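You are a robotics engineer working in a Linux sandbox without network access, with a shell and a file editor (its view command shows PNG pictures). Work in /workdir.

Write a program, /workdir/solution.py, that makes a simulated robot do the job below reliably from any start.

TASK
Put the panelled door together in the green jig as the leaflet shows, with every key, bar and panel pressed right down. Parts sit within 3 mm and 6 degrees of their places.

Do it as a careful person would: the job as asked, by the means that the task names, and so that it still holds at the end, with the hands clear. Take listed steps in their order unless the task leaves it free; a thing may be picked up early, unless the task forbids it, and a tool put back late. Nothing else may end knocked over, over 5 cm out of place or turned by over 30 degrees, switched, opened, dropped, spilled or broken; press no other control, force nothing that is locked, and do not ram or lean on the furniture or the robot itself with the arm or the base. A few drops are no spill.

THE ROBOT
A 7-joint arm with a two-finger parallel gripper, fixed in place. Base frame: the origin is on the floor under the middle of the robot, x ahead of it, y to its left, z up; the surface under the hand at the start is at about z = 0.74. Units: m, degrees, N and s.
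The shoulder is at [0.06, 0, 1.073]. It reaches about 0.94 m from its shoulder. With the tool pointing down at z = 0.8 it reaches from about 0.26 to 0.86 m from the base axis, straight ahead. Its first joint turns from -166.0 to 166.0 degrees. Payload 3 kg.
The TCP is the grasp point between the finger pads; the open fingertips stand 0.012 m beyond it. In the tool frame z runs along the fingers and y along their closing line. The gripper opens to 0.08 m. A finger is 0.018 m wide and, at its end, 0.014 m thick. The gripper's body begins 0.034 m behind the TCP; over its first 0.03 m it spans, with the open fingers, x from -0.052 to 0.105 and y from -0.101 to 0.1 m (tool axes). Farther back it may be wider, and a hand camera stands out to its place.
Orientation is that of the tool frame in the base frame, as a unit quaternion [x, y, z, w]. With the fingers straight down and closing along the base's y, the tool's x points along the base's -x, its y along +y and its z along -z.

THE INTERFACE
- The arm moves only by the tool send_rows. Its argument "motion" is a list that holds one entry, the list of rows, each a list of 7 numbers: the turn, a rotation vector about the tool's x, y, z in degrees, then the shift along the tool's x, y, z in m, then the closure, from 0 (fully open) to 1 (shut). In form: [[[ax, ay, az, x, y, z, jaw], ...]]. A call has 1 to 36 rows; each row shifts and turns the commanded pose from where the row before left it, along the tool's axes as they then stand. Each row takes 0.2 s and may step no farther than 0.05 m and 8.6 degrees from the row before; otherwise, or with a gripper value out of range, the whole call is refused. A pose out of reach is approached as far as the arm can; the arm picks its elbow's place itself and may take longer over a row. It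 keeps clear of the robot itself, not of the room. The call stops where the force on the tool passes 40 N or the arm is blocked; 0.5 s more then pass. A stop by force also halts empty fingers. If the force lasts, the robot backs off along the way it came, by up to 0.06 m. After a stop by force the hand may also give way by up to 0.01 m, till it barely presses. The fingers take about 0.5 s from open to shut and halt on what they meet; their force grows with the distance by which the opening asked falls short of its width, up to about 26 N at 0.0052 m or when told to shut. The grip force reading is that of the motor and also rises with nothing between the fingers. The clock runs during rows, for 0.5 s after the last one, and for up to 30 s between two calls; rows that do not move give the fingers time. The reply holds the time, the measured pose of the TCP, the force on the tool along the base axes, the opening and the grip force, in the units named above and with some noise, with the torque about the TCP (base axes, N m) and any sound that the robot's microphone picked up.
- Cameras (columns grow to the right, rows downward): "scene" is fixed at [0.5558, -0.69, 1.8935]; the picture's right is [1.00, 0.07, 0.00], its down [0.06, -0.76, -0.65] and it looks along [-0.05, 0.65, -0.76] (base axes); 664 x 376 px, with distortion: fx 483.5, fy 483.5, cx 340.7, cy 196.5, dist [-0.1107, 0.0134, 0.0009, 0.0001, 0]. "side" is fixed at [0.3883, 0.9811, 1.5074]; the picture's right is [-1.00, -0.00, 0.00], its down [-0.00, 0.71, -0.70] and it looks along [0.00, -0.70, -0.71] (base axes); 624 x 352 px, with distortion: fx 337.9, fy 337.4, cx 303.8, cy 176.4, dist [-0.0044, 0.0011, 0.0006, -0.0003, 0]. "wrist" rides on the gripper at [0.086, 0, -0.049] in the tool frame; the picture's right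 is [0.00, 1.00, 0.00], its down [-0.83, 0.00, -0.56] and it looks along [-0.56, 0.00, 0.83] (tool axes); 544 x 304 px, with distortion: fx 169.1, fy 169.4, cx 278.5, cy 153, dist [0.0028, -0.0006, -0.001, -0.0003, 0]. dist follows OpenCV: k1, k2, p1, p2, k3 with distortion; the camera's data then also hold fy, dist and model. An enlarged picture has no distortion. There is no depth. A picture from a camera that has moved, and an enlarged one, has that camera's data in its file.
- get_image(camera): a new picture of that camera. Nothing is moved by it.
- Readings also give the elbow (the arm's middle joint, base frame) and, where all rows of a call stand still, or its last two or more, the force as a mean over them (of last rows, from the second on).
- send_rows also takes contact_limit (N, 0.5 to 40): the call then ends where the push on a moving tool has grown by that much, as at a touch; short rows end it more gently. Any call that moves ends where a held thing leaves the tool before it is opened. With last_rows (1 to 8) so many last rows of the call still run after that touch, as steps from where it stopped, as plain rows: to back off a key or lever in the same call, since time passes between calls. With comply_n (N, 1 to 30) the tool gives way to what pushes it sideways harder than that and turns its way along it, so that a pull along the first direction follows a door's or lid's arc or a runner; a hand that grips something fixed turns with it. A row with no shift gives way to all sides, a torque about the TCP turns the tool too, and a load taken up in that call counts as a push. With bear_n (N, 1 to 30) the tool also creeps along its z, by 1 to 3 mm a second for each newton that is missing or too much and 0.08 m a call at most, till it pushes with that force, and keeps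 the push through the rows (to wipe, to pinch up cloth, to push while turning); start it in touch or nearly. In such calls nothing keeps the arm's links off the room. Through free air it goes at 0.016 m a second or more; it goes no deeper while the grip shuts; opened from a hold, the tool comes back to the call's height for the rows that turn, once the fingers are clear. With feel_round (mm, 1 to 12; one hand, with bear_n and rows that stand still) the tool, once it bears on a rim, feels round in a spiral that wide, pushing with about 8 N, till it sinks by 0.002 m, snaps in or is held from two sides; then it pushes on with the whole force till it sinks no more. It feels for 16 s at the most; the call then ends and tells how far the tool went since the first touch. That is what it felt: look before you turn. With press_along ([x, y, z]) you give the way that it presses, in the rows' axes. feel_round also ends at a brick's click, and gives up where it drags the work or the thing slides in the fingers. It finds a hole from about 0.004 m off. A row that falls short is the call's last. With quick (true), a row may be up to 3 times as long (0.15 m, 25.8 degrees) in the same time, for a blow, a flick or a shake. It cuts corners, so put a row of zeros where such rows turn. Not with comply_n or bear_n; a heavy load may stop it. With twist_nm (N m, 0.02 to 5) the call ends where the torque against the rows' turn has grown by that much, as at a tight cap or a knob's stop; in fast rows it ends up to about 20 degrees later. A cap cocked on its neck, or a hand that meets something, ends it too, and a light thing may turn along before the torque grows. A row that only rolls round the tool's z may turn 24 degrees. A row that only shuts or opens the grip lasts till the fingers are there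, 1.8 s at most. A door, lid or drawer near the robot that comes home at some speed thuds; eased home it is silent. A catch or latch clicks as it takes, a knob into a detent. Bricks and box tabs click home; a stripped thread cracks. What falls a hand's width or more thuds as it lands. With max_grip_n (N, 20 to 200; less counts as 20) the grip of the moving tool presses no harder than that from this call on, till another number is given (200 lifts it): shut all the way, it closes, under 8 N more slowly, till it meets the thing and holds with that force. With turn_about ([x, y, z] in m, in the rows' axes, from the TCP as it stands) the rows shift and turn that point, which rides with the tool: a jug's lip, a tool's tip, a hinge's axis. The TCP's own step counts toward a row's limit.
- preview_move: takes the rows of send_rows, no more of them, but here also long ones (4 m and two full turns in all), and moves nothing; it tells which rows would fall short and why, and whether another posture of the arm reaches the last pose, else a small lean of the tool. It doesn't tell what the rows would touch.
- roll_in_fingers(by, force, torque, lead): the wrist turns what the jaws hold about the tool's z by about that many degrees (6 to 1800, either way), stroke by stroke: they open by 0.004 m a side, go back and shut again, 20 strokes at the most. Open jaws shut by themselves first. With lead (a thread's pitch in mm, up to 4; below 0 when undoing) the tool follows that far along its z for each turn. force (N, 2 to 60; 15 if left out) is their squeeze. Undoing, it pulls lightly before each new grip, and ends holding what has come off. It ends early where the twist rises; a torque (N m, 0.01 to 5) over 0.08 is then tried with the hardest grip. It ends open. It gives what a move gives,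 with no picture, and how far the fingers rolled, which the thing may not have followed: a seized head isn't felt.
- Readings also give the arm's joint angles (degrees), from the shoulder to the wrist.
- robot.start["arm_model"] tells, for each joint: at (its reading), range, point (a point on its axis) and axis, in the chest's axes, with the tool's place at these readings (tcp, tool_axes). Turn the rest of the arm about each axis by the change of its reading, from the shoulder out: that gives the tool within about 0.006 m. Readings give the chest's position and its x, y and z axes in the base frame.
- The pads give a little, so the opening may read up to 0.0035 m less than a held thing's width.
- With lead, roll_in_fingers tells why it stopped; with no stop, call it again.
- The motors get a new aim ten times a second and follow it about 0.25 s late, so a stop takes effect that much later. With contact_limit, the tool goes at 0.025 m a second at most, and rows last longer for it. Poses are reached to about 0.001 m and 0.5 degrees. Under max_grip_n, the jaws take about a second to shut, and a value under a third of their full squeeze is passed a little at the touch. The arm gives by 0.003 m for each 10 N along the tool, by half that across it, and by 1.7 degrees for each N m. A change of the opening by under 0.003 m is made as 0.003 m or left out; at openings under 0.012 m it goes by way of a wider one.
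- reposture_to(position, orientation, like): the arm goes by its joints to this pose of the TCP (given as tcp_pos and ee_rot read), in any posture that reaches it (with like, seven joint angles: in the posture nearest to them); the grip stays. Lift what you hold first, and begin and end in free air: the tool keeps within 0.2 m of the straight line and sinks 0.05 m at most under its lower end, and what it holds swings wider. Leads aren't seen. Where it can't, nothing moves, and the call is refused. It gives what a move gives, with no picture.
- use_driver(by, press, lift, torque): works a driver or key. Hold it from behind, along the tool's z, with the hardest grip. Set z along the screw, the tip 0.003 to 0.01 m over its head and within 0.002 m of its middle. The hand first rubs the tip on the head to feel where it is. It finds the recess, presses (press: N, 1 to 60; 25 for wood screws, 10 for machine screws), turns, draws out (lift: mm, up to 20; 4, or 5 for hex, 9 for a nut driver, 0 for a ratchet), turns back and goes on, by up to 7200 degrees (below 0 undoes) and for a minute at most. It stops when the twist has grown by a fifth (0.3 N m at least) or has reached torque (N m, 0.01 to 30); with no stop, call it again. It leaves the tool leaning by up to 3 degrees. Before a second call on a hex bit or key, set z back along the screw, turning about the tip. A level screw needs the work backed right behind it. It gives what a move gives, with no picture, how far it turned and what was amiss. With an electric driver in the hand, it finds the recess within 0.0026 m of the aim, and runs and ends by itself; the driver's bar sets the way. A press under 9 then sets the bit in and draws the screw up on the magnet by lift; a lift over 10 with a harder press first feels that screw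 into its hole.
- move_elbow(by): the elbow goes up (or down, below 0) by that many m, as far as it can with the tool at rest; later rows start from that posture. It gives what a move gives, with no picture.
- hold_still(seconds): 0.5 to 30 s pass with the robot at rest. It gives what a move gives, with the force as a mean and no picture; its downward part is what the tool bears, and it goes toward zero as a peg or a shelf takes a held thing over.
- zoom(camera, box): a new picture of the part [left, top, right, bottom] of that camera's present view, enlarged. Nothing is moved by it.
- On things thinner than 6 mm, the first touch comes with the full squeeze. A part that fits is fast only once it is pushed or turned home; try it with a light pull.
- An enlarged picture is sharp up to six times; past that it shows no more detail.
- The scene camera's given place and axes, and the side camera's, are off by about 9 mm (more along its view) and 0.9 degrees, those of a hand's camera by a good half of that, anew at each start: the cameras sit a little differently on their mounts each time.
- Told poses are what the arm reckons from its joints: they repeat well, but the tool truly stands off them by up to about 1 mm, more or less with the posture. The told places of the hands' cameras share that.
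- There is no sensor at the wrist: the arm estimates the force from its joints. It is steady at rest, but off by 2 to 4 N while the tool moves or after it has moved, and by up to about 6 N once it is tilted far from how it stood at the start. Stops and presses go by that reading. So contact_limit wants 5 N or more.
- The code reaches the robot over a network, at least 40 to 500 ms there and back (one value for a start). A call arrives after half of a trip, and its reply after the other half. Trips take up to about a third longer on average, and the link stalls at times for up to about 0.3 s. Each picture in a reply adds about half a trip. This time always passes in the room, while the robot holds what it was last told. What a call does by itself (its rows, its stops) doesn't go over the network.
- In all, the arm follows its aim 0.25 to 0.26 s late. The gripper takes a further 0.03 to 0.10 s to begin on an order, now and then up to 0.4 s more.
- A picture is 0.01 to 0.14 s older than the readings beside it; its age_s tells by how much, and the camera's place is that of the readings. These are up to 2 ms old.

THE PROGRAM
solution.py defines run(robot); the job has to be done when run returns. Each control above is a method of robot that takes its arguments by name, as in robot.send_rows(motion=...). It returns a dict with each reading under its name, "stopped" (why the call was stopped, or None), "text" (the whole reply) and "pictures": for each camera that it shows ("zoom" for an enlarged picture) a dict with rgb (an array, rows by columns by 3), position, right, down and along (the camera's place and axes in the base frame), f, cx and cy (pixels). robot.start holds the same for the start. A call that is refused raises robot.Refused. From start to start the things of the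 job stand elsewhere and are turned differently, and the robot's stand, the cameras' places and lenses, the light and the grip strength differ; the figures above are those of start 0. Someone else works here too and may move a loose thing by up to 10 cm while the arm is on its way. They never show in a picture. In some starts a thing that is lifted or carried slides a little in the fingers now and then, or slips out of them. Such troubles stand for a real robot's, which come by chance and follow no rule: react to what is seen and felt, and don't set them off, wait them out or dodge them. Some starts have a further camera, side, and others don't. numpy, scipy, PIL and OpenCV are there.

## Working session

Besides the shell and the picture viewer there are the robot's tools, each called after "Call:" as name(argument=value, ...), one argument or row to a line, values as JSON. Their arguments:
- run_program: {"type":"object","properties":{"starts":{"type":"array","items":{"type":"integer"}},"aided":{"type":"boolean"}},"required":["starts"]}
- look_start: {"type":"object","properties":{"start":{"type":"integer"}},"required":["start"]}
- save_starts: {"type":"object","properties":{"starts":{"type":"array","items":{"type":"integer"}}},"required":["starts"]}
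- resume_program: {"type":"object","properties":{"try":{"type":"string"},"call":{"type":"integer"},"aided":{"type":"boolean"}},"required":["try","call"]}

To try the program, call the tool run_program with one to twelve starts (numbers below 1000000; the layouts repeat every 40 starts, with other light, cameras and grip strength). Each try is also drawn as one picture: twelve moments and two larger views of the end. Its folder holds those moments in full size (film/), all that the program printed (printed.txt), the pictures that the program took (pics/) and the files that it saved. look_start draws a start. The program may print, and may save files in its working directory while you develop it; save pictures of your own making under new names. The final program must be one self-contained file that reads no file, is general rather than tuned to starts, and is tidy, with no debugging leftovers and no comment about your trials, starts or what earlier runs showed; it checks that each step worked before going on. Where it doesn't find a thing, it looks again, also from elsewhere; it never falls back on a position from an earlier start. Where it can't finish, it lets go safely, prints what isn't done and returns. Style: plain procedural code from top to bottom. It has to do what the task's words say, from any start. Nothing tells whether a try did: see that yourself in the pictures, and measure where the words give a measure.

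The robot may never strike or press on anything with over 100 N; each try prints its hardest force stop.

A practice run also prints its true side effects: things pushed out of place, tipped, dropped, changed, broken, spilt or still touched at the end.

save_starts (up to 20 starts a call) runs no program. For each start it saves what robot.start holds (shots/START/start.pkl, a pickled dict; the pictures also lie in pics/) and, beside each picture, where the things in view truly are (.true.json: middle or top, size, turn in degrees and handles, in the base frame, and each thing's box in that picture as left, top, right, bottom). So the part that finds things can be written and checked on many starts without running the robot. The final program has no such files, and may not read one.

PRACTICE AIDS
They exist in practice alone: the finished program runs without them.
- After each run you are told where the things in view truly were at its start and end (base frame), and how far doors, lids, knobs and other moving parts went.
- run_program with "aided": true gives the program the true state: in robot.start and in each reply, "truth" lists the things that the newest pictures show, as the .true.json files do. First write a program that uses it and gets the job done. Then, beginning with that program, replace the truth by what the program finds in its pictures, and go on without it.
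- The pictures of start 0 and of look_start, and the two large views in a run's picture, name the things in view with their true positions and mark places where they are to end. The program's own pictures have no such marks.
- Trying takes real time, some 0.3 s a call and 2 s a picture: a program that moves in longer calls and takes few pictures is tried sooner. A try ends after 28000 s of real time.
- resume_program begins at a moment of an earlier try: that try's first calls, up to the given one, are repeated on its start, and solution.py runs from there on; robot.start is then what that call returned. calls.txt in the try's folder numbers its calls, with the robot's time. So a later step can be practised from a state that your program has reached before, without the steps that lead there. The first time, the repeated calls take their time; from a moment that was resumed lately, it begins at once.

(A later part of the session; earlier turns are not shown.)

```bash
cd /workdir && ls && wc -l src/*.py && cat src/00_head.py src/70_handle.py
```

```text
build.sh
dev
pics
resume.sh
runs
shots
solution.py
src
start0
   50 src/00_head.py
  162 src/10_geom.py
   41 src/20_models.py
  134 src/30_arm.py
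  226 src/40_vision.py
   66 src/45_travel.py
  112 src/50_jig.py
  188 src/60_find.py
  122 src/65_plan.py
  263 src/70_handle.py
   71 src/90_run.py
 1435 total
"""Puts the panelled door together in the green jig.

Lengths are in mm and angles in degrees. Poses are 4 x 4 matrices in the base frame.
A part's frame lies in the middle of its underside, x along its length.
The jig's frame lies in the middle of its green face, x along it and y away from the robot.
"""
import itertools

import cv2
import numpy as np
from scipy.optimize import least_squares
from scipy.spatial import cKDTree
from scipy.spatial.transform import Rotation

TABLE_HEIGHT, MAT_HEIGHT, JIG_HEIGHT = 740, 748, 754   # first guesses; the pictures refine them

CLEAR_HEIGHT = 792                                       # over everything that lies on the table

# symmetry: the turn after which a part looks the same; tint: weights on log red, green and blue that bring out
# its wood; face: the height of its widest face; glimpse: the least agreement of edges and contrast of colour in a
# wide view; sure: the least agreement in close views; grips: x, y and heading of the hand on it; tips: how high
# over its underside the fingertips go; width: between the fingers; entry: how far it sinks into its seat; short:
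# how far short of that it is let go; spread: the opening of the fingers that press it down; push: how hard they do, in N,
# after a first light press, which is all that a panel's narrow ledges bear.
MAPLE, OAK, WALNUT = (1, 0, 0), (0.3, 1, -1), (3, -3, 0)
MEMBER = dict(count=2, symmetry=360, tint=MAPLE, face=18, glimpse=(0.45, 0.2), sure=0.55, tips=7, width=36, short=-1,
              spread=0, push=20)
BAR = dict(symmetry=180, tint=MAPLE, glimpse=(0.25, 0.25), sure=0.5, width=12, entry=13, short=9, spread=80, push=30)
PANEL = dict(symmetry=90, face=4, glimpse=(0.45, 0.4), sure=0.45, grips=[(0, 0, 0), (0, 0, 90)], tips=11, width=34, entry=13,
             short=3.5, spread=0, push=0)
KIT = {'stile': dict(MEMBER, entry=9.5, grips=[(x, -2, 0) for x in (0, 14, -14, 60, -60)]),
       'rail': dict(MEMBER, entry=18, grips=[(x, -2, 0) for x in (15, -15, 35, -35)]),
       'key': dict(count=4, symmetry=180, tint=WALNUT, face=14, glimpse=(0, 0.4), sure=0.45, grips=[(0, 0, 90)], tips=14.5,
                   width=24, entry=13, short=-1, spread=0, push=22),
       'middle bar': dict(BAR, count=1, face=17, tips=7, grips=[(x, 0, 0) for x in (0, 15, -15, 60, -60)]),
       'cross bar': dict(BAR, count=2, face=12, tips=2.5, grips=[(x, 0, 0) for x in (19, -19, 40, -40)]),
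       'oak panel': dict(PANEL, count=2, tint=OAK),
       'walnut panel': dict(PANEL, count=4, tint=WALNUT)}

# The leaflet's steps: each part with its place and heading in the jig.
STEPS = ([('stile', (0, 84, 0), 180), ('stile', (0, -84, 0), 0), ('rail', (121, 0, 0), 90), ('rail', (-121, 0, 0), -90)]
         + [('key', (122 * x, 85 * y, 5), -45 * x * y) for y in (1, -1) for x in (1, -1)]
         + [('middle bar', (0, 0, 0), 0), ('cross bar', (-37, 0, 5), 90), ('cross bar', (37, 0, 5), 90)]
         + [('oak panel', (0, y, 5), 0) for y in (37, -37)]
         + [('walnut panel', (x, y, 5), 0) for x in (-74, 74) for y in (37, -37)])

arm = {}     # the robot and its latest readings
world = {}   # what is known of the jig and the parts




# ---------------------------------------------------------------- picking up and putting down

def steer(goal, heights, within=0.25):
    """Stops at one height after another over a goal, making up for how the tool stands off, till it is right over it."""
    bias = np.zeros(4)
    for count, height in enumerate(heights):
        spot = lowered(goal, -height)
        if not move(pose(spot[:3, 3] + bias[:3], bias[3]) @ pose(-spot[:3, 3]) @ spot, 5, 2):
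            return False
        error = np.r_[(arm['tool'] - spot)[:2, 3], 0, yaw_of(arm['tool'] @ inv(spot))]
        dbg('steer', error)  #dev
        if count and np.abs(error).max() < within:
            break
        bias -= 0.7 * error
    return True


def feel_down(by, limit, step, up=(0, 0, 1)):
    """Lowers the tool till it has gone so far or meets with so much force; tells whether it met it."""
    T = pose(-by * np.array(up)) @ arm['aim']
    send(rows_between(arm['aim'], T, step), contact_limit=limit)
    arm['aim'] = arm['tool'] if arm['stopped'] else T
    dbg('feel', by, 'short', arm['tool'][2, 3] - T[2, 3], arm['force'], str(arm['stopped'])[:40])  #dev
    return bool(arm['stopped'])


def pick_up(name, T, views, grip, width, play, others):
    """Takes a part by the grip after a last look; tells whether it is in the hand."""
    up = approach(T @ grip)
    fingertips = min(apply(S, model['corners'][0])[:, 2].min() for model, S in fingers_at(T @ grip, width))
    rise = corners_of(name, T)[:, 2].max() - fingertips + 8 if name in ('key', 'oak panel', 'walnut panel') else 19
    jaws(width + 30)
    if not travel(raised(pose(rise * up) @ T @ grip)):
        return False
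    view = take('wrist', box_of(name, T, 8), 5)
    T, _ = fit(views + [view], name, T, (1, 1, 1, 2, 2, 2), bodies_of(others))
    agreed = agreement([view], name, T, bodies_of(others))
    dbg('last look', T[:3, 3], lean_of(T), agreed); dbg_draw(view, [(name, T)])  #dev
    if agreed < 0.25:
        return False
    flat = np.abs(box_of(name, levelled(name, T)) - box_of(name, T)).max() < 1
    T = levelled(name, T) if flat else T
    arm['jaw'] = 1 - (width + play) / 80
    if not steer(pose((rise - 4) * up) @ T @ grip, (3, 0)):
        return False
    feel_down(rise - 4, 8, 3, up)
    if arm['tool'][2, 3] < (T @ grip)[2, 3] + 6.5:
        jaws(0)
    dbg('grip', arm['opening'], untwist(inv(T @ grip) @ arm['tool']), arm['force'])  #dev
    skew = (yaw_of(grip @ pose(yaw=90)) + 45) % 90 - 45 if 'panel' in name else 0
    if arm['jaw'] < 1 or not -3.5 < arm['opening'] - width < 1.5 + abs(skew) / 2:
        let_go(width + play)
        return False
    held = inv(arm['tool']) @ T @ pose(yaw=skew)
    arm['load'] = (name, pose((0, (inv(grip) - held)[1, 3], 0)) @ held)
    arm['width'] = width
    if flat and upright(T) and abs(T[2, 3] - MAT_HEIGHT) < 3:
        world['spots'].append(T[:3, 3])
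    return True


def let_go(opening):
    if arm['load']:
        unload()
    jaws(opening)
    move(pose(15 * approach(arm['aim'])) @ arm['aim'], 5)


def look_at_load(points=(), others=()):
    """Finds out how the held part sits in the fingers now; gives the view, or None if the part isn't seen there."""
    if not arm['load']:
        return None
    name, held = arm['load']
    view = take('wrist', np.vstack([box_of(name, arm['tool'] @ held, 9), *points]), 5)
    T, tool, others = view['tool'] @ held, view['tool'], bodies_of(others)
    fits = []
    for spread, sigma in (((0, 0, 0, 0, 0, 0), (0.5, 0.5, 0.4, 0.5, 0.7, 0.7)), ((0, 0, 9, 0, 12, 0), (0.5, 0.5, 5, 0.5, 5, 0.7)),
                          ((7, 0, 9, 0, 12, 0), (5, 1, 5, 1, 5, 1))):
        fits.append(fit([view], name, search([view], name, T, spread, others, tool), sigma, others, tool, T))
    # One view tells little about distance, so a freer fit has to be clearly better.
    found, agreed = fits[np.argmax([agreed for _, agreed in fits] - np.array([0, 0.12, 0.33]))]
    dbg('load', np.array([f[1] for f in fits]), untwist(inv(tool) @ found @ inv(held))); dbg_draw(view, [(name, found)])  #dev
    if agreed < 0.2:
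        return None
    arm['load'] = (name, inv(tool) @ found)
    return view


def put_down(S):
    """Sets the held part down in a pose, by feel."""
    goal = S @ inv(arm['load'][1])
    if travel(raised(goal)) and arm['load']:
        look_at_load()
        name, held = arm['load']
        goal = lowered(goal, corners_of(name, goal @ held)[:, 2].min() - corners_of(name, S)[:, 2].min())
        if not feel_down(arm['aim'][2, 3] - goal[2, 3] - 5, 8, 5):
            feel_down(6.5, 6, 1.2)
        let_go(arm['width'] + 14)


def put_aside(others):
    """Frees the hand: the held part goes to a free spot, or else straight down."""
    name, held = arm['load']
    for S in resting_places(name, levelled(name, arm['tool'] @ held), others):
        if can_stand(S @ inv(held), arm['width'] + 14, others):
            put_down(S)
            break
    if arm['load']:
        feel_down(120, 7, 2.5)
        let_go(arm['width'] + 8)


# ---------------------------------------------------------------- putting in

def roomiest(name, seat):
    """The pose near a seat that leaves a part the most room to its neighbours as they really sit."""
    if name in ('stile', 'rail'):
        return seat
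    points = world['models'][name]['points']
    points = points[points[:, 2] < 6] + (0, 0, 2.5)
    points = points[np.min([distance(m, apply(inv(S) @ seat, points)) for m, S in bodies_of(world['placed'].values())], 0) < 2]

    def squeeze(x):
        moved = apply(seat @ pose((x[0], x[1], 0), x[2]), points)
        gaps = np.min([distance(m, apply(inv(S), moved)) for m, S in bodies_of(world['placed'].values())], 0)
        return np.r_[np.exp(-gaps), 0.3 * x]

    x = least_squares(squeeze, np.zeros(3), bounds=(-1, 1)).x
    dbg('roomiest', x)  #dev
    return seat @ pose((x[0], x[1], 0), x[2])


def line_up(name, seat):
    """Looks at the held part and the door under it; gives the pose of the seat as seen from here, or None."""
    target = world['jig'] @ seat
    view = look_at_load(box_of(name, target, 15), placed_parts())
    if view is None:
        return None
    load = bodies_of([(name, view['tool'] @ arm['load'][1])])
    C = correction([view], placed_parts(), target, (0.3, 0.3, 0.2, 0.03, 0.03, 0.06), load, reaches=(4, 3, 2))
    dbg('door', untwist(inv(target) @ C @ target)); dbg_draw(view, [(name, load[0][1])] + [(n, C @ S) for n, S in placed_parts()])  #dev
    return C @ target


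def rub(height):
    """Bears lightly on a part that has caught on a rim and goes round in growing circles, till the tool is down to a height."""
    angles = np.radians(np.arange(0, 361, 45))
    for radius in (1.2, 1.8, 2.4):
        if arm['tool'][2, 3] > height:
            path = np.pad(radius / 1000 * np.c_[np.cos(angles), np.sin(angles)], ((1, 1), (0, 0)))
            send([[0, 0, 0, x, y, 0, arm['jaw']] for x, y in np.diff(path, axis=0)], bear_n=8)
            dbg('rub', radius, arm['tool'][:3, 3] - arm['aim'][:3, 3], 'over', arm['tool'][2, 3] - height, arm['force'], arm['stopped'])  #dev
            arm['aim'] = arm['tool']


def lower_in(name, goal):
    """Takes the tool from just over a seat down towards its goal."""
    kit = KIT[name]
    # A rail starts a little outward, so that it slides down between the mitres.
    outward = pose(-1.3 * (goal @ arm['load'][1])[:3, 1] * (name == 'rail'))
    if not steer(lowered(outward @ goal, -kit['entry']), (4.5, 3, 2, 3, 2)):
        return
    if name == 'rail' and not feel_down(arm['tool'][2, 3] - goal[2, 3] - 12.5, 8, 1.5):
        steer(goal, (12, 11.5, 11))
    lowest = goal[2, 3] + kit['short']
    if arm['load']:
        feel_down(arm['tool'][2, 3] - lowest, 10, 1.5)
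    dbg('first', arm['tool'][2, 3] - goal[2, 3])  #dev
    if arm['load']:
        rub(lowest + 3)
    dbg('left', arm['tool'][2, 3] - goal[2, 3], untwist(inv(goal) @ arm['tool']))  #dev


def entered(name, T, S):
    """Whether a part is far enough in its seat to be pressed home. One end of a bar will do: drawn out, it would lift the frame."""
    off = box_of(name, T) - box_of(name, S)
    dbg('off', np.abs(off).max(0))  #dev
    sunk = KIT[name]['entry'] - off[:, 2]
    return np.abs(off[::2, :2]).max() < 3 and (sunk.max() > 1 if 'bar' in name else sunk.min() > 4.5)


def put_in(name, seat):
    """Lowers the held part into its seat and lets go of it there; tells whether it went in."""
    kit = KIT[name]
    for _ in range(3):
        roomy = roomiest(name, seat)
        target = world['jig'] @ roomy
        if not arm['load'] or not travel(raised(target @ inv(arm['load'][1]))) or not look_at_load():
            return False
        if not move(lowered(target @ inv(arm['load'][1]), -kit['entry'] - 6), 5, 2):
            return False
        target = line_up(name, roomy)
        if target is None:
            return False
        lower_in(name, target @ inv(arm['load'][1]))
        view = look_at_load(box_of(name, target, 5), placed_parts())
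        if not arm['load']:
            return False
        if entered(name, (view or arm)['tool'] @ arm['load'][1], target):
            let_go(kit['width'] + 6)
            return True
        move(lowered(arm['aim'], -kit['entry'] - 4), 4)
        check_door()
    return False


def press(name, seat):
    """Presses a part down with the fingertips, spread along a bar to keep it level; tells whether it sits right down."""
    kit, T = KIT[name], world['jig'] @ seat
    # Heights by touch differ a little from those by sight, alike for all parts.
    usual = np.median(world['touches']) if world['touches'] else 0.4
    spot = apply(T, (0, 0, world['models'][name]['high'][2] + 12))
    if kit['spread']:
        headings = sorted(yaw_of(T) + np.array([90, -90]), key=lambda h: -np.cos(np.radians(h - bearing_of(spot) - 30)))
    else:
        headings = np.r_[yaw_of(arm['aim'] @ turn((0, 180, 0))), bearing_of(spot) + np.array([0, 90, -90, 180])]
    top = next((hand(spot, h) for h in headings if can_stand(hand(spot, h), kit['spread'], [])), None)
    if top is None or not travel(raised(top, 6)):
        return False
    jaws(kit['spread'])
    if arm['opening'] > kit['spread'] + 2:
        let_go(kit['width'] + 10)
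        return False
    if not feel_down(arm['tool'][2, 3] - spot[2] - 3.5, 7, 2):
        feel_down(9, 6, 0.7)
    dbg('touch', arm['tool'][2, 3] - spot[2])  #dev
    if not kit['spread']:
        rub(spot[2] + usual + 1.2)
    if kit['push']:
        feel_down(arm['tool'][2, 3] - spot[2] + 12, kit['push'], 1.5)
    proud = arm['tool'][2, 3] - spot[2]
    move(raised(top, 6), 10)
    dbg('press', proud, usual)  #dev
    down = usual - 3.5 < proud < usual + 2
    world['touches'] += [proud] * bool(down)
    return down


def check_door():
    """Looks at the door and notes where the jig, which may slide, and the parts in it stand now."""
    J = world['jig']
    view = view_of(J[:3, 3], box_of('jig', J, 8), itertools.product((230, 270), yaw_of(J) + np.array([90, -90]), (8, 18)))
    if view is None:
        return
    load = bodies_of([(arm['load'][0], view['tool'] @ arm['load'][1])] if arm['load'] else [])
    for spread in ((5, 5, 0, 0, 0, 1.5), (30, 30, 0, 0, 0, 8)):
        T = search([view], 'jig', J, spread, bodies_of(placed_parts()[1:]) + load, step=1.5)
        parts = bodies_of((name, T @ seat) for name, seat in world['placed'].values())
        T, agreed = fit([view], 'jig', T, (3, 3, 0.01, 0.001, 0.001, 1), parts + load, reaches=(3, 2))
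        dbg('jig', agreed, untwist(inv(J) @ T)[[0, 1, 5]])  #dev
        if agreed > (0.4 if load else 0.6):
            world['jig'] = T
            break
    seen = []  #dev
    for step, (name, seat) in world['placed'].items():
        others = bodies_of([('jig', world['jig'])] + [(n, world['jig'] @ S) for n, S in world['placed'].values() if S is not seat])
        drawn = pose(STEPS[step][1], 45 * round(yaw_of(seat) / 45))
        T, agreed = fit([view], name, world['jig'] @ drawn, (0.5, 0.5, 0.01, 0.01, 0.01, 0.5), others + load, reaches=(3, 2))
        world['placed'][step] = (name, inv(world['jig']) @ T if agreed > 0.3 else drawn)
        seen.append(agreed)  #dev
    dbg('parts', np.array(seen)); dbg_draw(view, placed_parts())  #dev
```

```bash
cd /workdir && cat src/90_run.py src/20_models.py src/30_arm.py
```

```text
# ---------------------------------------------------------------- the job

def fetch_and_fit(step):
    """One round of work on a step: moves a part into its seat, or nearer to that; tells whether it is in."""
    dbg_snap()  #dev
    name, seat = STEPS[step][0], pose(*STEPS[step][1:])
    found = locate(name)
    if found is None:
        return False
    (T, views), others = found, placed_parts() + world['loose']
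    S = min((seat @ pose(yaw=yaw) for yaw in range(0, 360, KIT[name]['symmetry'])),
            key=lambda S: np.abs(box_of(name, T) - box_of(name, world['jig'] @ S)).max())
    if not (entered(name, T, world['jig'] @ S) and press(name, S)):
        fitting = plan_fitting(name, T, seat, others)
        plan = fitting or plan_shifting(name, T, seat, others)
        dbg('plan', 'fit' if fitting else 'shift' if plan else None, plan and untwist(plan[0]), plan and plan[1:3])  #dev
        if plan is None:
            world['loose'].append((name, T))
            return False
        grip, width, play, S = plan
        if not pick_up(name, T, views, grip, width, play, others):
            survey(name, T[:3, 3])
            return False
        if not fitting:
            put_down(S)
        if not (fitting and put_in(name, S) and press(name, S)):
            if arm['load']:
                put_aside(others)
            world['loose'].insert(0, (name, settled(name, levelled(name, arm['left']))))
            return False
    world['placed'][step] = (name, S)
    check_door()
    return True


def press_all():
    """Presses all parts in the jig once more; one that isn't down counts as loose again."""
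    for step, (name, seat) in sorted(world['placed'].items()):
        if not press(name, seat) and not press(name, seat):
            world['loose'].insert(0, (name, world['jig'] @ seat))
            del world['placed'][step]


def steps_left():
    return [step for step in range(len(STEPS)) if step not in world['placed']]


def assemble():
    """Goes through the leaflet's steps till all parts are in and down, or till one has had too many rounds."""
    rounds = np.zeros(len(STEPS))
    while steps_left() and rounds.max() < 10:
        step = steps_left()[0]
        if not rounds[step]: dbg('=====', step, STEPS[step][0])  #dev
        rounds[step] += 1
        if fetch_and_fit(step) and not steps_left():
            dbg('=====', 17, 'final')  #dev
            press_all()


def run(robot):
    wake(robot)
    world.update(models=kit_models(), placed={}, loose=[], absent=[], spots=[], touches=[])
    if not find_jig():
        print('Not done: the jig was not found, so no part is in it.')
        return
    assemble()
    if steps_left():
        print('Not done:', ', '.join(STEPS[step][0] for step in steps_left()))
    move(raised(arm['aim'], 80))

# ---------------------------------------------------------------- the kit

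def frame_member(length, notches):
    """A mitred stile or rail. Its outer edge is at -y; the ledge and the notches are at +y."""
    h = length / 2
    pieces = [prism([(-h, -20), (h, -20), (h - 40, 20), (40 - h, 20)], 0, 5, foot=0.8),
              prism([(-h, -20), (h, -20), (h - 36, 16), (36 - h, 16)], 5, 18)]
    for x in notches:
        pieces = cut(pieces, block(x - 6.5, x + 6.5, 8.5, 30, 5, 30))
    for s in (1, -1):
        mouth = pose((s * (h - 19), -1, 0), -90 - 45 * s)
        outline = apply(mouth, [(-2, -4, 0), (12.5, -7.6, 0), (12.5, 7.6, 0), (-2, 4, 0)])
        pieces = cut(pieces, prism([tuple(p[:2]) for p in outline], 5, 30))
    return pieces


def kit_models():
    jig = [block(-160, 160, -123, 123, -12, 0)]
    for sx, sy in itertools.product((1, -1), repeat=2):
        jig += [block(sx * 96, sx * 157.4, sy * 104.4, sy * 120.4, 0, 9.1, 1.5),
                block(sx * 141.4, sx * 157.4, sy * 59, sy * 120.4, 0, 9.1, 1.5),
                block(sx * 70.6, sx * 100.6, sy * 33.5, sy * 63.5, 0, 4.2, 1.3)]
    middle = [block(-112, 112, -5.9, 5.9, 5, 18), block(-100.4, 100.4, -9.9, 9.9, 0, 5, foot=0.8)]
    for x in (-37, 37):
        middle = cut(middle, block(x - 6.5, x + 6.5, -9, 9, 11.3, 30))
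    key = [prism([(0, -4 * s), (12 * s, -7 * s), (12 * s, 7 * s), (0, 4 * s)], 0, 25, 1.0, foot=1.0)[:-2] for s in (1, -1)]
    panel = [block(-30.6, 30.6, -30.6, 30.6, 0, 8, 13.6, 3, 1.0), block(-17, 17, -17, 17, 8, 20, 1.5)]
    finger = [block(-9.5, 9.5, -0.5, 14, -10, 12), block(-11, 11, 1, 28, -45, -10)]
    return {'jig': solid(jig, 3.0),
            'leaflet': solid([block(-211, 211, 0, 300, -4.1, 0)], 6.0),
            'finger': solid(finger),
            'hand': solid([block(-52, 105, -101, 101, -64, -34), block(-60, 105, -101, 101, -200, -64)], 15.0),
            'stile': solid(frame_member(282, (-37, 37))),
            'rail': solid(frame_member(208, (0,))),
            'key': solid(key, 1.0),
            'middle bar': solid(middle),
            'cross bar': solid(cut([block(-75.2, 75.2, -5.8, 5.8, 0, 13.1, foot=0.7)], block(-6.5, 6.5, -9, 9, -5, 6.6))),
            'oak panel': solid(panel),
            'walnut panel': solid(panel)}


# ---------------------------------------------------------------- the arm

def note(reply):
    """Keeps the readings of a reply."""
    T = np.eye(4)
    T[:3, :3] = Rotation.from_quat(reply['ee_rot']).as_matrix()
    T[:3, 3] = np.array(reply['tcp_pos']) * 1000
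    arm.update(tool=T, joints=np.array(reply['joint angles']), opening=reply['opening'] * 1000,
               force=np.array(reply['contact_force']), stopped=reply['stopped'])
    arm['text'] = reply['text']  #dev
    if arm['load'] and arm['opening'] < arm['width'] - 5:
        dbg('LOST', arm['load'][0], (inv(world['jig']) @ arm['tool'] @ arm['load'][1])[:3, 3])  #dev
        unload()


def unload():
    """Notes where the held part has left the fingers."""
    arm['left'], arm['load'] = arm['tool'] @ arm['load'][1], None


def hand(at, yaw, tilt=0.0):
    """The tool pointing down, with its camera looking along yaw; a tilt makes it look more steeply."""
    return pose(at, yaw) @ turn((0, 180 + tilt, 0))


def forward(joints):
    """The tool's pose and its Jacobian (per radian) at these joint angles."""
    model = arm['model']
    turns = Rotation.from_rotvec(model['axis'] * (joints - model['at'])[:, None], degrees=True).as_matrix()
    R, t, axes, points = np.eye(3), model['chest'], [], []
    for Q, axis, point in zip(turns, model['axis'], model['point']):
        axes.append(R @ axis)
        points.append(R @ point + t)
        R, t = R @ Q, t + R @ (point - Q @ point)
    T = np.eye(4)
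    T[:3, :3], T[:3, 3] = R @ model['tool_axes'], R @ model['tcp'] + t
    return T, np.hstack([np.cross(axes, T[:3, 3] - points), axes]).T


def solve_joints(T, joints, fixed):
    """Joint angles near these, with one of them kept fixed, that give a tool pose; None if there are none."""
    free, scale = np.arange(7) != fixed, np.array([1, 1, 1, 300, 300, 300])
    for _ in range(25):
        now, jacobian = forward(joints)
        error = scale * np.r_[T[:3, 3] - now[:3, 3], Rotation.from_matrix(T[:3, :3] @ now[:3, :3].T).as_rotvec()]
        if np.linalg.norm(error) < 0.3:
            return joints
        J = jacobian[:, free] * scale[:, None]
        step = np.degrees(np.linalg.solve(J.T @ J + 30 * np.eye(6), J.T @ error))
        joints[free] += step * min(1, 25 / np.abs(step).max())
    return None


def posture(T):
    """Joint angles that reach a tool pose, or None. The elbow is upright; only for near poses may the forearm roll."""
    bearing, (low, high) = bearing_of(T[:3, 3]), arm['model']['range'].T
    roll = bearing - np.degrees(np.arctan2(-T[0, 1], T[1, 1]))
    seeds = [((0, 15, 0, 115, 0, 55, 0), 2)]
    if np.linalg.norm(T[:2, 3] - 200 * T[:2, 2] - arm['model']['shoulder']) < 350:
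        seeds += [((-0.15 * a, 20, 0.25 * a, 155, a, -14, -0.9 * a), 4) for a in (145, -145, 155, -155, 125, -125)]
    for seed, fixed in seeds:
        joints = np.array(seed, float)
        joints[0] += bearing
        joints[6] = (joints[6] + roll + 225) % 360 - 225
        joints = solve_joints(T, joints, fixed)
        if joints is not None and (joints > low + 4).all() and (joints < high - 4).all() and joints[3] > 33:
            return joints
    return None


def bearing_of(point):
    """The heading from the shoulder to a point."""
    return np.degrees(np.arctan2(*(point[:2] - arm['model']['shoulder'])[::-1]))


def rows_between(start, end, step):
    """Rows that take the tool along a straight line."""
    move = untwist(inv(start) @ end)
    count = int(max(1, np.ceil(np.linalg.norm(move[:3]) / step), np.ceil(np.linalg.norm(move[3:]) / 6)))
    return [[*(move[3:] / count), *(turn(-move[3:] * k / count)[:3, :3] @ move[:3] / count / 1000), arm['jaw']]
            for k in range(count)]


def send(rows, **options):
    for first in range(0, len(rows), 36):
        motion = [[[float(v) for v in row] for row in rows[first:first + 36]]]
        note(arm['robot'].send_rows(motion=motion, **options))
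        if arm['stopped']:
            break


def still(count):
    return [[0, 0, 0, 0, 0, 0, arm['jaw']]] * count


def move(T, step=25.0, rest=0):
    """Takes the tool straight to a pose and rests for some rows; tells whether it got there."""
    send(rows_between(arm['aim'], T, step) + still(rest))
    arrived = not arm['stopped'] and np.linalg.norm(arm['tool'][:3, 3] - T[:3, 3]) < 3
    arm['aim'] = T if arrived else arm['tool']
    return arrived


def jaws(opening):
    arm['jaw'] = 1 - opening / 80
    send(still(1))


def swing(T, joints, splits=2):
    """Takes the arm by its joints to a pose, in shorter swings if need be; tells whether it got there."""
    try:
        note(arm['robot'].reposture_to(position=(T[:3, 3] / 1000).tolist(), like=joints.tolist(),
                                       orientation=Rotation.from_matrix(T[:3, :3]).as_quat().tolist()))
    except arm['robot'].Refused:
        halfway = (arm['joints'] + joints) / 2
        return splits > 0 and swing(forward(halfway)[0], halfway, splits - 1) and swing(T, joints, splits - 1)
    arrived = not arm['stopped'] and np.linalg.norm(arm['tool'][:3, 3] - T[:3, 3]) < 3
    arm['aim'] = T if arrived else arm['tool']
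    return arrived


def wake(robot):
    start = robot.start
    model = start['arm_model']
    arm.update(robot=robot, jaw=0.0, load=None, width=0.0, offset=np.zeros(3), model={
        'at': np.array(model['at']), 'range': np.array(model['range']), 'axis': unit(np.array(model['axis'])),
        'point': np.array(model['point']) * 1000, 'tcp': np.array(model['tcp']) * 1000,
        'tool_axes': np.array(model['tool_axes']).T, 'chest': np.array(start['chest position']) * 1000})
    arm['model']['shoulder'] = (arm['model']['chest'] + arm['model']['point'][0])[:2]
    note(start)
    arm['aim'] = arm['tool']
    arm['mount'] = arm['told mount'] = inv(arm['tool']) @ told_pose(start['pictures']['wrist'])
```

```bash
cd /workdir && cat src/10_geom.py src/45_travel.py src/65_plan.py
```

```text
# ---------------------------------------------------------------- poses (4 x 4, lengths in mm)

def pose(at=(0, 0, 0), yaw=0.0):
    T = turn((0, 0, yaw))
    T[:3, 3] = at
    return T


def turn(degrees):
    T = np.eye(4)
    T[:3, :3] = Rotation.from_rotvec(degrees, degrees=True).as_matrix()
    return T


def inv(T):
    return np.linalg.inv(T)


def apply(T, points):
    return np.asarray(points, float) @ T[:3, :3].T + T[:3, 3]


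def twist(v):
    """The pose of a shift (mm) and a rotation vector (degrees)."""
    return pose(v[:3]) @ turn(v[3:])


def untwist(T):
    return np.r_[T[:3, 3], Rotation.from_matrix(T[:3, :3]).as_rotvec(degrees=True)]


def yaw_of(T):
    return np.degrees(np.arctan2(T[1, 0], T[0, 0]))


def lean_of(T):
    return np.degrees(np.arccos(np.clip(T[2, 2], -1, 1)))


def unit(v):
    return v / (np.linalg.norm(v, axis=-1, keepdims=True) + 1e-12)


# ---------------------------------------------------------------- solids made of convex pieces

def plane(normal, point):
    n = unit(np.array(normal, float))
    return np.r_[n, -n @ point]


def prism(outline, z0, z1, bevel=0.0, rise=None, foot=0.0):
    """Planes round a convex, anticlockwise outline; the top rim may be bevelled and the foot chamfered."""
    rise = bevel if rise is None else rise
    planes = [plane((0, 0, -1), (0, 0, z0)), plane((0, 0, 1), (0, 0, z1))]
    for a, b in zip(outline, outline[1:] + outline[:1]):
        n = unit(np.array([b[1] - a[1], a[0] - b[0]], float))
        planes.append(plane((*n, 0), (*a, 0)))
        if bevel:
            planes.append(plane((*(n * rise), bevel), (*a, z1 - rise)))
        if foot:
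            planes.append(plane((*n, -1), (*a, z0 + foot)))
    return np.array(planes)


def block(x0, x1, y0, y1, z0, z1, bevel=0.0, rise=None, foot=0.0):
    (x0, x1), (y0, y1) = sorted((x0, x1)), sorted((y0, y1))
    return prism([(x0, y0), (x1, y0), (x1, y1), (x0, y1)], z0, z1, bevel, rise, foot)


def piece_edges(planes):
    """Ends of the edges of a convex piece."""
    i, j = np.triu_indices(len(planes), 1)
    along = np.cross(planes[i, :3], planes[j, :3])
    crossing = np.linalg.norm(along, axis=1) > 1e-3
    i, j, along = i[crossing], j[crossing], unit(along[crossing])
    foot = np.linalg.solve(np.stack([planes[i, :3], planes[j, :3], along], 1),
                           np.stack([-planes[i, 3], -planes[j, 3], 0 * i], 1)[..., None])[..., 0]
    lo, hi = clip_lines(foot @ planes[:, :3].T + planes[:, 3] - 1e-6, along @ planes[:, :3].T)
    real = hi - lo > 0.05
    return (foot + lo[:, None] * along)[real], (foot + hi[:, None] * along)[real]


def clip_lines(offset, slope):
    """The stretch of each line on which offset + t * slope < 0 for all planes (last axis)."""
    slope = np.where(np.abs(slope) < 1e-9, 1e-12, slope)
    t = -offset / slope
    return np.where(slope < 0, t, -1e6).max(-1), np.where(slope > 0, t, 1e6).min(-1)


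def cut(pieces, hole):
    """The convex pieces that are left when a convex hole is taken out."""
    left = []
    for piece in pieces:
        if not has_volume(np.vstack([piece, hole])):
            left.append(piece)
            continue
        for k in range(len(hole)):
            rest = np.vstack([piece, hole[:k], -hole[k:k + 1]])
            if has_volume(rest):
                left.append(rest)
    return left


def has_volume(planes):
    return len(piece_edges(planes + (0, 0, 0, 0.02))[0]) >= 6


def distance(model, points):
    """About how far points lie outside a model; below zero within it."""
    planes = model['planes']
    heights = points.reshape(-1, 3) @ planes[..., :3].reshape(-1, 3).T + planes[..., 3].ravel()
    return heights.reshape(*points.shape[:-1], *planes.shape[:2]).max(-1).min(-1)


def inside(model, points, margin=0.0):
    return distance(model, points) < margin


def solid(pieces, spacing=2.0):
    """A model: planes and corners of its pieces, and points with directions along its true edges."""
    corners = [np.unique(np.vstack(piece_edges(p)).round(3), axis=0) for p in pieces]
    pieces = [np.unique(p[(np.abs(c @ p[:, :3].T + p[:, 3]) < 0.01).sum(0) >= 3].round(9), axis=0)
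              for p, c in zip(pieces, corners)]
    most = max(len(p) for p in pieces)
    model = {'planes': np.array([np.vstack([p] + [p[:1]] * (most - len(p))) for p in pieces]),
             'corners': corners, 'spacing': spacing}
    ring = np.radians(np.arange(2.1, 360, 10))[:, None]
    points, ways = [], []
    for piece in pieces:
        for a, b in zip(*piece_edges(piece)):
            count = int(round(np.linalg.norm(b - a) / spacing))
            along = unit(b - a)
            u = unit(np.cross(along, (0.3, 0.5, 0.8)))
            spots = a + (b - a) * (np.arange(count)[:, None] + 0.5) / max(count, 1)
            filled = inside(model, spots[:, None] + 0.1 * (np.cos(ring) * u + np.sin(ring) * np.cross(along, u))).sum(1)
            for spot in spots[(filled != len(ring) // 2) & (filled != len(ring))]:
                points.append(spot)
                ways.append(along)
    points, ways = np.array(points), np.array(ways)
    twins = [j for i, j in cKDTree(points).query_pairs(0.3 * spacing)
             if np.linalg.norm(np.cross(points[j] - points[i], ways[i])) < 0.05 and abs(ways[i] @ ways[j]) > 0.999]
    model['points'], model['ways'] = np.delete(points, twins, 0), np.delete(ways, twins, 0)
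    model['low'], model['high'] = np.vstack(corners).min(0), np.vstack(corners).max(0)
    lattice = np.stack(np.meshgrid(*[np.arange(a + 2, b, max(5, spacing)) for a, b in zip(model['low'], model['high'])]), -1).reshape(-1, 3)
    model['core'] = lattice[inside(model, lattice)]
    return model


def hidden(points, eye, bodies):
    """Which points the bodies, pairs of model and pose, hide from the eye."""
    result = np.zeros(len(points), bool)
    for model, T in bodies:
        start, end = apply(inv(T), points), apply(inv(T), eye)
        way = unit(end - start)
        lo, hi = clip_lines(np.hstack([model['low'] - start, start - model['high']]), np.hstack([-way, way]))
        near = np.flatnonzero(~result & (hi > np.maximum(lo, 0)))
        normals = model['planes'][..., :3]
        lo, hi = clip_lines(np.einsum('nc,kmc->nkm', start[near], normals) + model['planes'][..., 3] + 0.01,
                            np.einsum('nc,kmc->nkm', way[near], normals))
        result[near] = (hi > np.maximum(lo, 0) + 0.02).any(1)
    return result



# ---------------------------------------------------------------- moving about

def swept_points(tool, opening=None, load=None):
    """Points on the hand, its fingers and what it holds."""
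    bodies = [(world['models']['hand'], tool)] + fingers_at(tool, arm['opening'] if opening is None else opening)
    if load:
        bodies.append((world['models'][load[0]], tool @ load[1]))
    return np.vstack([apply(T, np.vstack([model['points'][::3]] + model['corners'])) for model, T in bodies])


def off_leaflet(points, margin):
    x, y, z = apply(inv(world['leaflet']), points).T
    return not ((np.abs(x) < 211 + margin) & (y < 300 + margin) & (z < margin)).any()


def raised(T, extra=0.0):
    """The pose lifted till the hand and its load are over everything on the table."""
    lowest = swept_points(T, load=arm['load'])[:, 2].min()
    return pose((0, 0, max(0.0, CLEAR_HEIGHT + extra - lowest))) @ T


def free_way(postures):
    """Whether the arm can go by its joints from each posture to the next, clear of the parts and the leaflet."""
    for a, b in zip(postures, postures[1:]):
        for share in np.linspace(0, 1, 3 + int(np.abs(b - a).max() / 5))[1:]:
            points = swept_points(forward(a + share * (b - a))[0], load=arm['load'])
            if points[:, 2].min() < CLEAR_HEIGHT - 6 or not off_leaflet(points, 6):
                return False
    return True


def travel(T):
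    """Takes the tool up, across and down to a pose; tells whether it got there."""
    for extra, detour in itertools.product((0, 12, 30, 70), (False, True)):
        start, end = raised(arm['aim'], extra), raised(T, extra)
        front = end.copy()
        front[:2, 3] = apply(world['jig'], (0, -50, 0))[:2]
        stops = [front, end] if detour else [end]
        postures = [posture(stop) for stop in stops]
        if any(joints is None for joints in postures):
            continue
        if start[2, 3] > arm['aim'][2, 3] + 1 and not move(start, 12) and arm['stopped']:
            return False
        if free_way([arm['joints']] + postures):
            return all(swing(*stop) for stop in zip(stops, postures)) and (end[2, 3] < T[2, 3] + 0.5 or move(T, 10))
    return False


def viewpoint(target, away, heading, slant):
    """The tool pose at which the camera has the target in the clear part of its picture, slant off the vertical."""
    tool = hand((0, 0, 0), heading)
    sight = apply(arm['mount'], unit(np.array([0, -0.2, 1])) * away) - arm['mount'][:3, 3]
    tool = hand((0, 0, 0), heading, np.degrees(np.arctan2(-sight[0], sight[2])) - slant)
    return pose(target - apply(tool, arm['mount'][:3, 3] + sight)) @ tool


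def view_of(target, points, stands, most=4.0):
    """A view from the first of the stands (distance, heading, slant) that the arm can take, or None."""
    for stand in stands:
        T = viewpoint(np.array(target), *stand)
        joints = posture(T)
        if joints is not None and abs(joints[2]) < 1 and np.allclose(raised(T), T) and travel(T):
            return take('wrist', points, most)
    return None


# ---------------------------------------------------------------- choosing grips

def lowered(T, by):
    return pose((0, 0, -by)) @ T


def corners_of(name, T):
    return apply(T, np.vstack(world['models'][name]['corners']))


def levelled(name, T):
    """A part's pose turned, about its centre, the least way that lays it flat on one of its faces."""
    k = np.abs(T[2, :3]).argmax()
    axis = np.cross(np.eye(3)[k] * np.sign(T[2, k]), T[2, :3])
    return about_centre(name, T, unit(axis) * np.degrees(np.arcsin(np.linalg.norm(axis))))


def upright(T):
    return lean_of(T) < 40


def approach(tool):
    """The steepest way up on which the open fingers slide along what is between them."""
    return unit(np.array([0, 0, 1]) - tool[:3, 1] * tool[2, 1])


def room_round(tool, opening, parts):
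    """How near the hand and its fingers come to any of the parts."""
    hand_bodies = [(world['models']['hand'], tool)] + fingers_at(tool, opening)
    points = [apply(T, np.vstack([model['points'], model['core']])) for model, T in bodies_of(parts)]
    points = np.vstack(points + [np.zeros((1, 3))])
    points = points[np.linalg.norm(points - tool[:3, 3], axis=1) < 200]
    return min(distance(model, apply(inv(T), points)).min(initial=99) for model, T in hand_bodies)


def can_stand(tool, opening, parts):
    """Whether the arm reaches a pose, with the hand clear of the table, the leaflet and the parts."""
    return (corners_of('hand', tool)[:, 2].min() > MAT_HEIGHT + 2 and off_leaflet(swept_points(tool, opening), 8)
            and posture(tool) is not None and room_round(tool, opening, parts) > 0.3)


def plan_fitting(name, T, seat, others):
    """A grip (the tool in the part's frame) that serves both where the part lies and in its seat.

    Gives the grip, the width between the fingers, the play beside them and the seat, or None."""
    kit = KIT[name]
    for play in (10, 5) if upright(T) else ():
        plans = []
        for (x, y, heading), flip in itertools.product(kit['grips'], (0, 180)):
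            grip = hand((x, y, kit['tips'] + 12), heading + flip)
            if can_stand(T @ grip, kit['width'] + play, others):
                for yaw in range(0, 360, kit['symmetry']):
                    put = world['jig'] @ seat @ pose((0, 0, max(kit['short'], 0)), yaw) @ grip
                    if can_stand(put, kit['width'] + 4, placed_parts()):
                        rolls = posture(T @ grip)[6] + 30, posture(put)[6] + 30
                        cost = np.abs(rolls).max() + 0.3 * np.ptp(rolls) + 9 * abs(x) + x
                        plans.append((cost, grip, kit['width'], play, seat @ pose(yaw=yaw)))
        if plans:
            return min(plans, key=lambda plan: plan[0])[1:]
    return None


def lifting_grips(name, T, tilts):
    """Grips, with their widths, by which a part can be lifted however it lies; tilted ones lean on the side away from the camera."""
    model, kit = world['models'][name], KIT[name]
    size = model['high'] - model['low']
    widths = {0: kit['width'], 1: kit['width']} if 'panel' in name else {k: size[k] for k in range(3) if size[k] < 45}
    for tilt, (k, width), sign in itertools.product(tilts, widths.items(), (1, -1)):
        if abs(T[2, k]) < 0.6:
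            frame = pose(centre_of(name, T))
            frame[:3, 1] = sign * T[:3, k]
            frame[:3, 2] = approach(frame)
            frame[:3, 0] = np.cross(frame[:3, 1], frame[:3, 2])
            x, _, z = apply(inv(frame), corners_of(name, T)).T
            tips = max(z.min() + 2.5, z.max() - size[2] + kit['tips'])
            lift = 12 * np.cos(np.radians(tilt)) + 9.5 * np.sin(np.radians(abs(tilt)))
            shift = min(0.7 * x.max(), 9) * (tilt > 30)
            yield inv(T) @ frame @ hand((shift, 0, tips + lift), 0, tilt), width


def tipping_grips(name, T, others):
    """Grips from which a turn of the hand raises a fallen part's top end."""
    for grip, width in lifting_grips(name, T, (46, 42)):
        if (T[2, 2] < -0.7 or grip[2, 2] < -0.4) and can_stand(T @ grip, width + 8, others):
            yield grip, width


def resting_places(name, T, others):
    """Poses of the same lean as T on spots where other parts lay before, and that are free now."""
    spots = sorted(world['spots'], key=lambda spot: abs(np.linalg.norm(spot[:2] - arm['model']['shoulder']) - 540)
                   + 0.2 * np.linalg.norm(spot - T[:3, 3]))
    reach = world['models'][name]['high'][0] + 30
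    for spot in spots:
        if all(distance(model, apply(inv(S), spot + (0, 0, 8))) > reach for model, S in bodies_of(others)):
            for yaw in (0, 45, -45, 90, -90, 135, -135, 180):
                S = pose(yaw=yaw) @ T
                yield pose(spot - (*centre_of(name, S)[:2], corners_of(name, S)[:, 2].min())) @ S


def plan_shifting(name, T, seat, others):
    """A move that stands up a fallen part, or lays a part where it is handier.

    Gives the grip, the width between the fingers, the play beside them and the part's next pose, or None."""
    flat = levelled(name, T)
    for grip, width in tipping_grips(name, T, others) if not upright(T) else ():
        for angle in (84, 78, 72):
            for S in resting_places(name, flat @ grip @ turn((0, -angle, 0)) @ inv(grip), others):
                if can_stand(S @ grip, width + 14, others):
                    return grip, width, 8, S
    handy = (S for S in itertools.islice(resting_places(name, flat, others), 64)
             if (plan_fitting(name, S, seat, others) if upright(S) else any(tipping_grips(name, S, others))))
    places = list(itertools.islice(handy, 16))
    # A panel that is too far off to be gripped square is gripped askew, and turns between the fingers.
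    for skew, play in [(0, 8), (0, 4)] + [(skew, 22) for skew in (10, -10, 20, -20, 30, -30) if 'panel' in name]:
        for grip, width in lifting_grips(name, T, (0, 15, -15, 25, 35, 41, 46)):
            askew = pose(yaw=skew) @ grip
            for S in places if can_stand(T @ askew, width + play, others) else ():
                if can_stand(S @ grip, width + 14, others):
                    return askew, width, play, S
    return None
```

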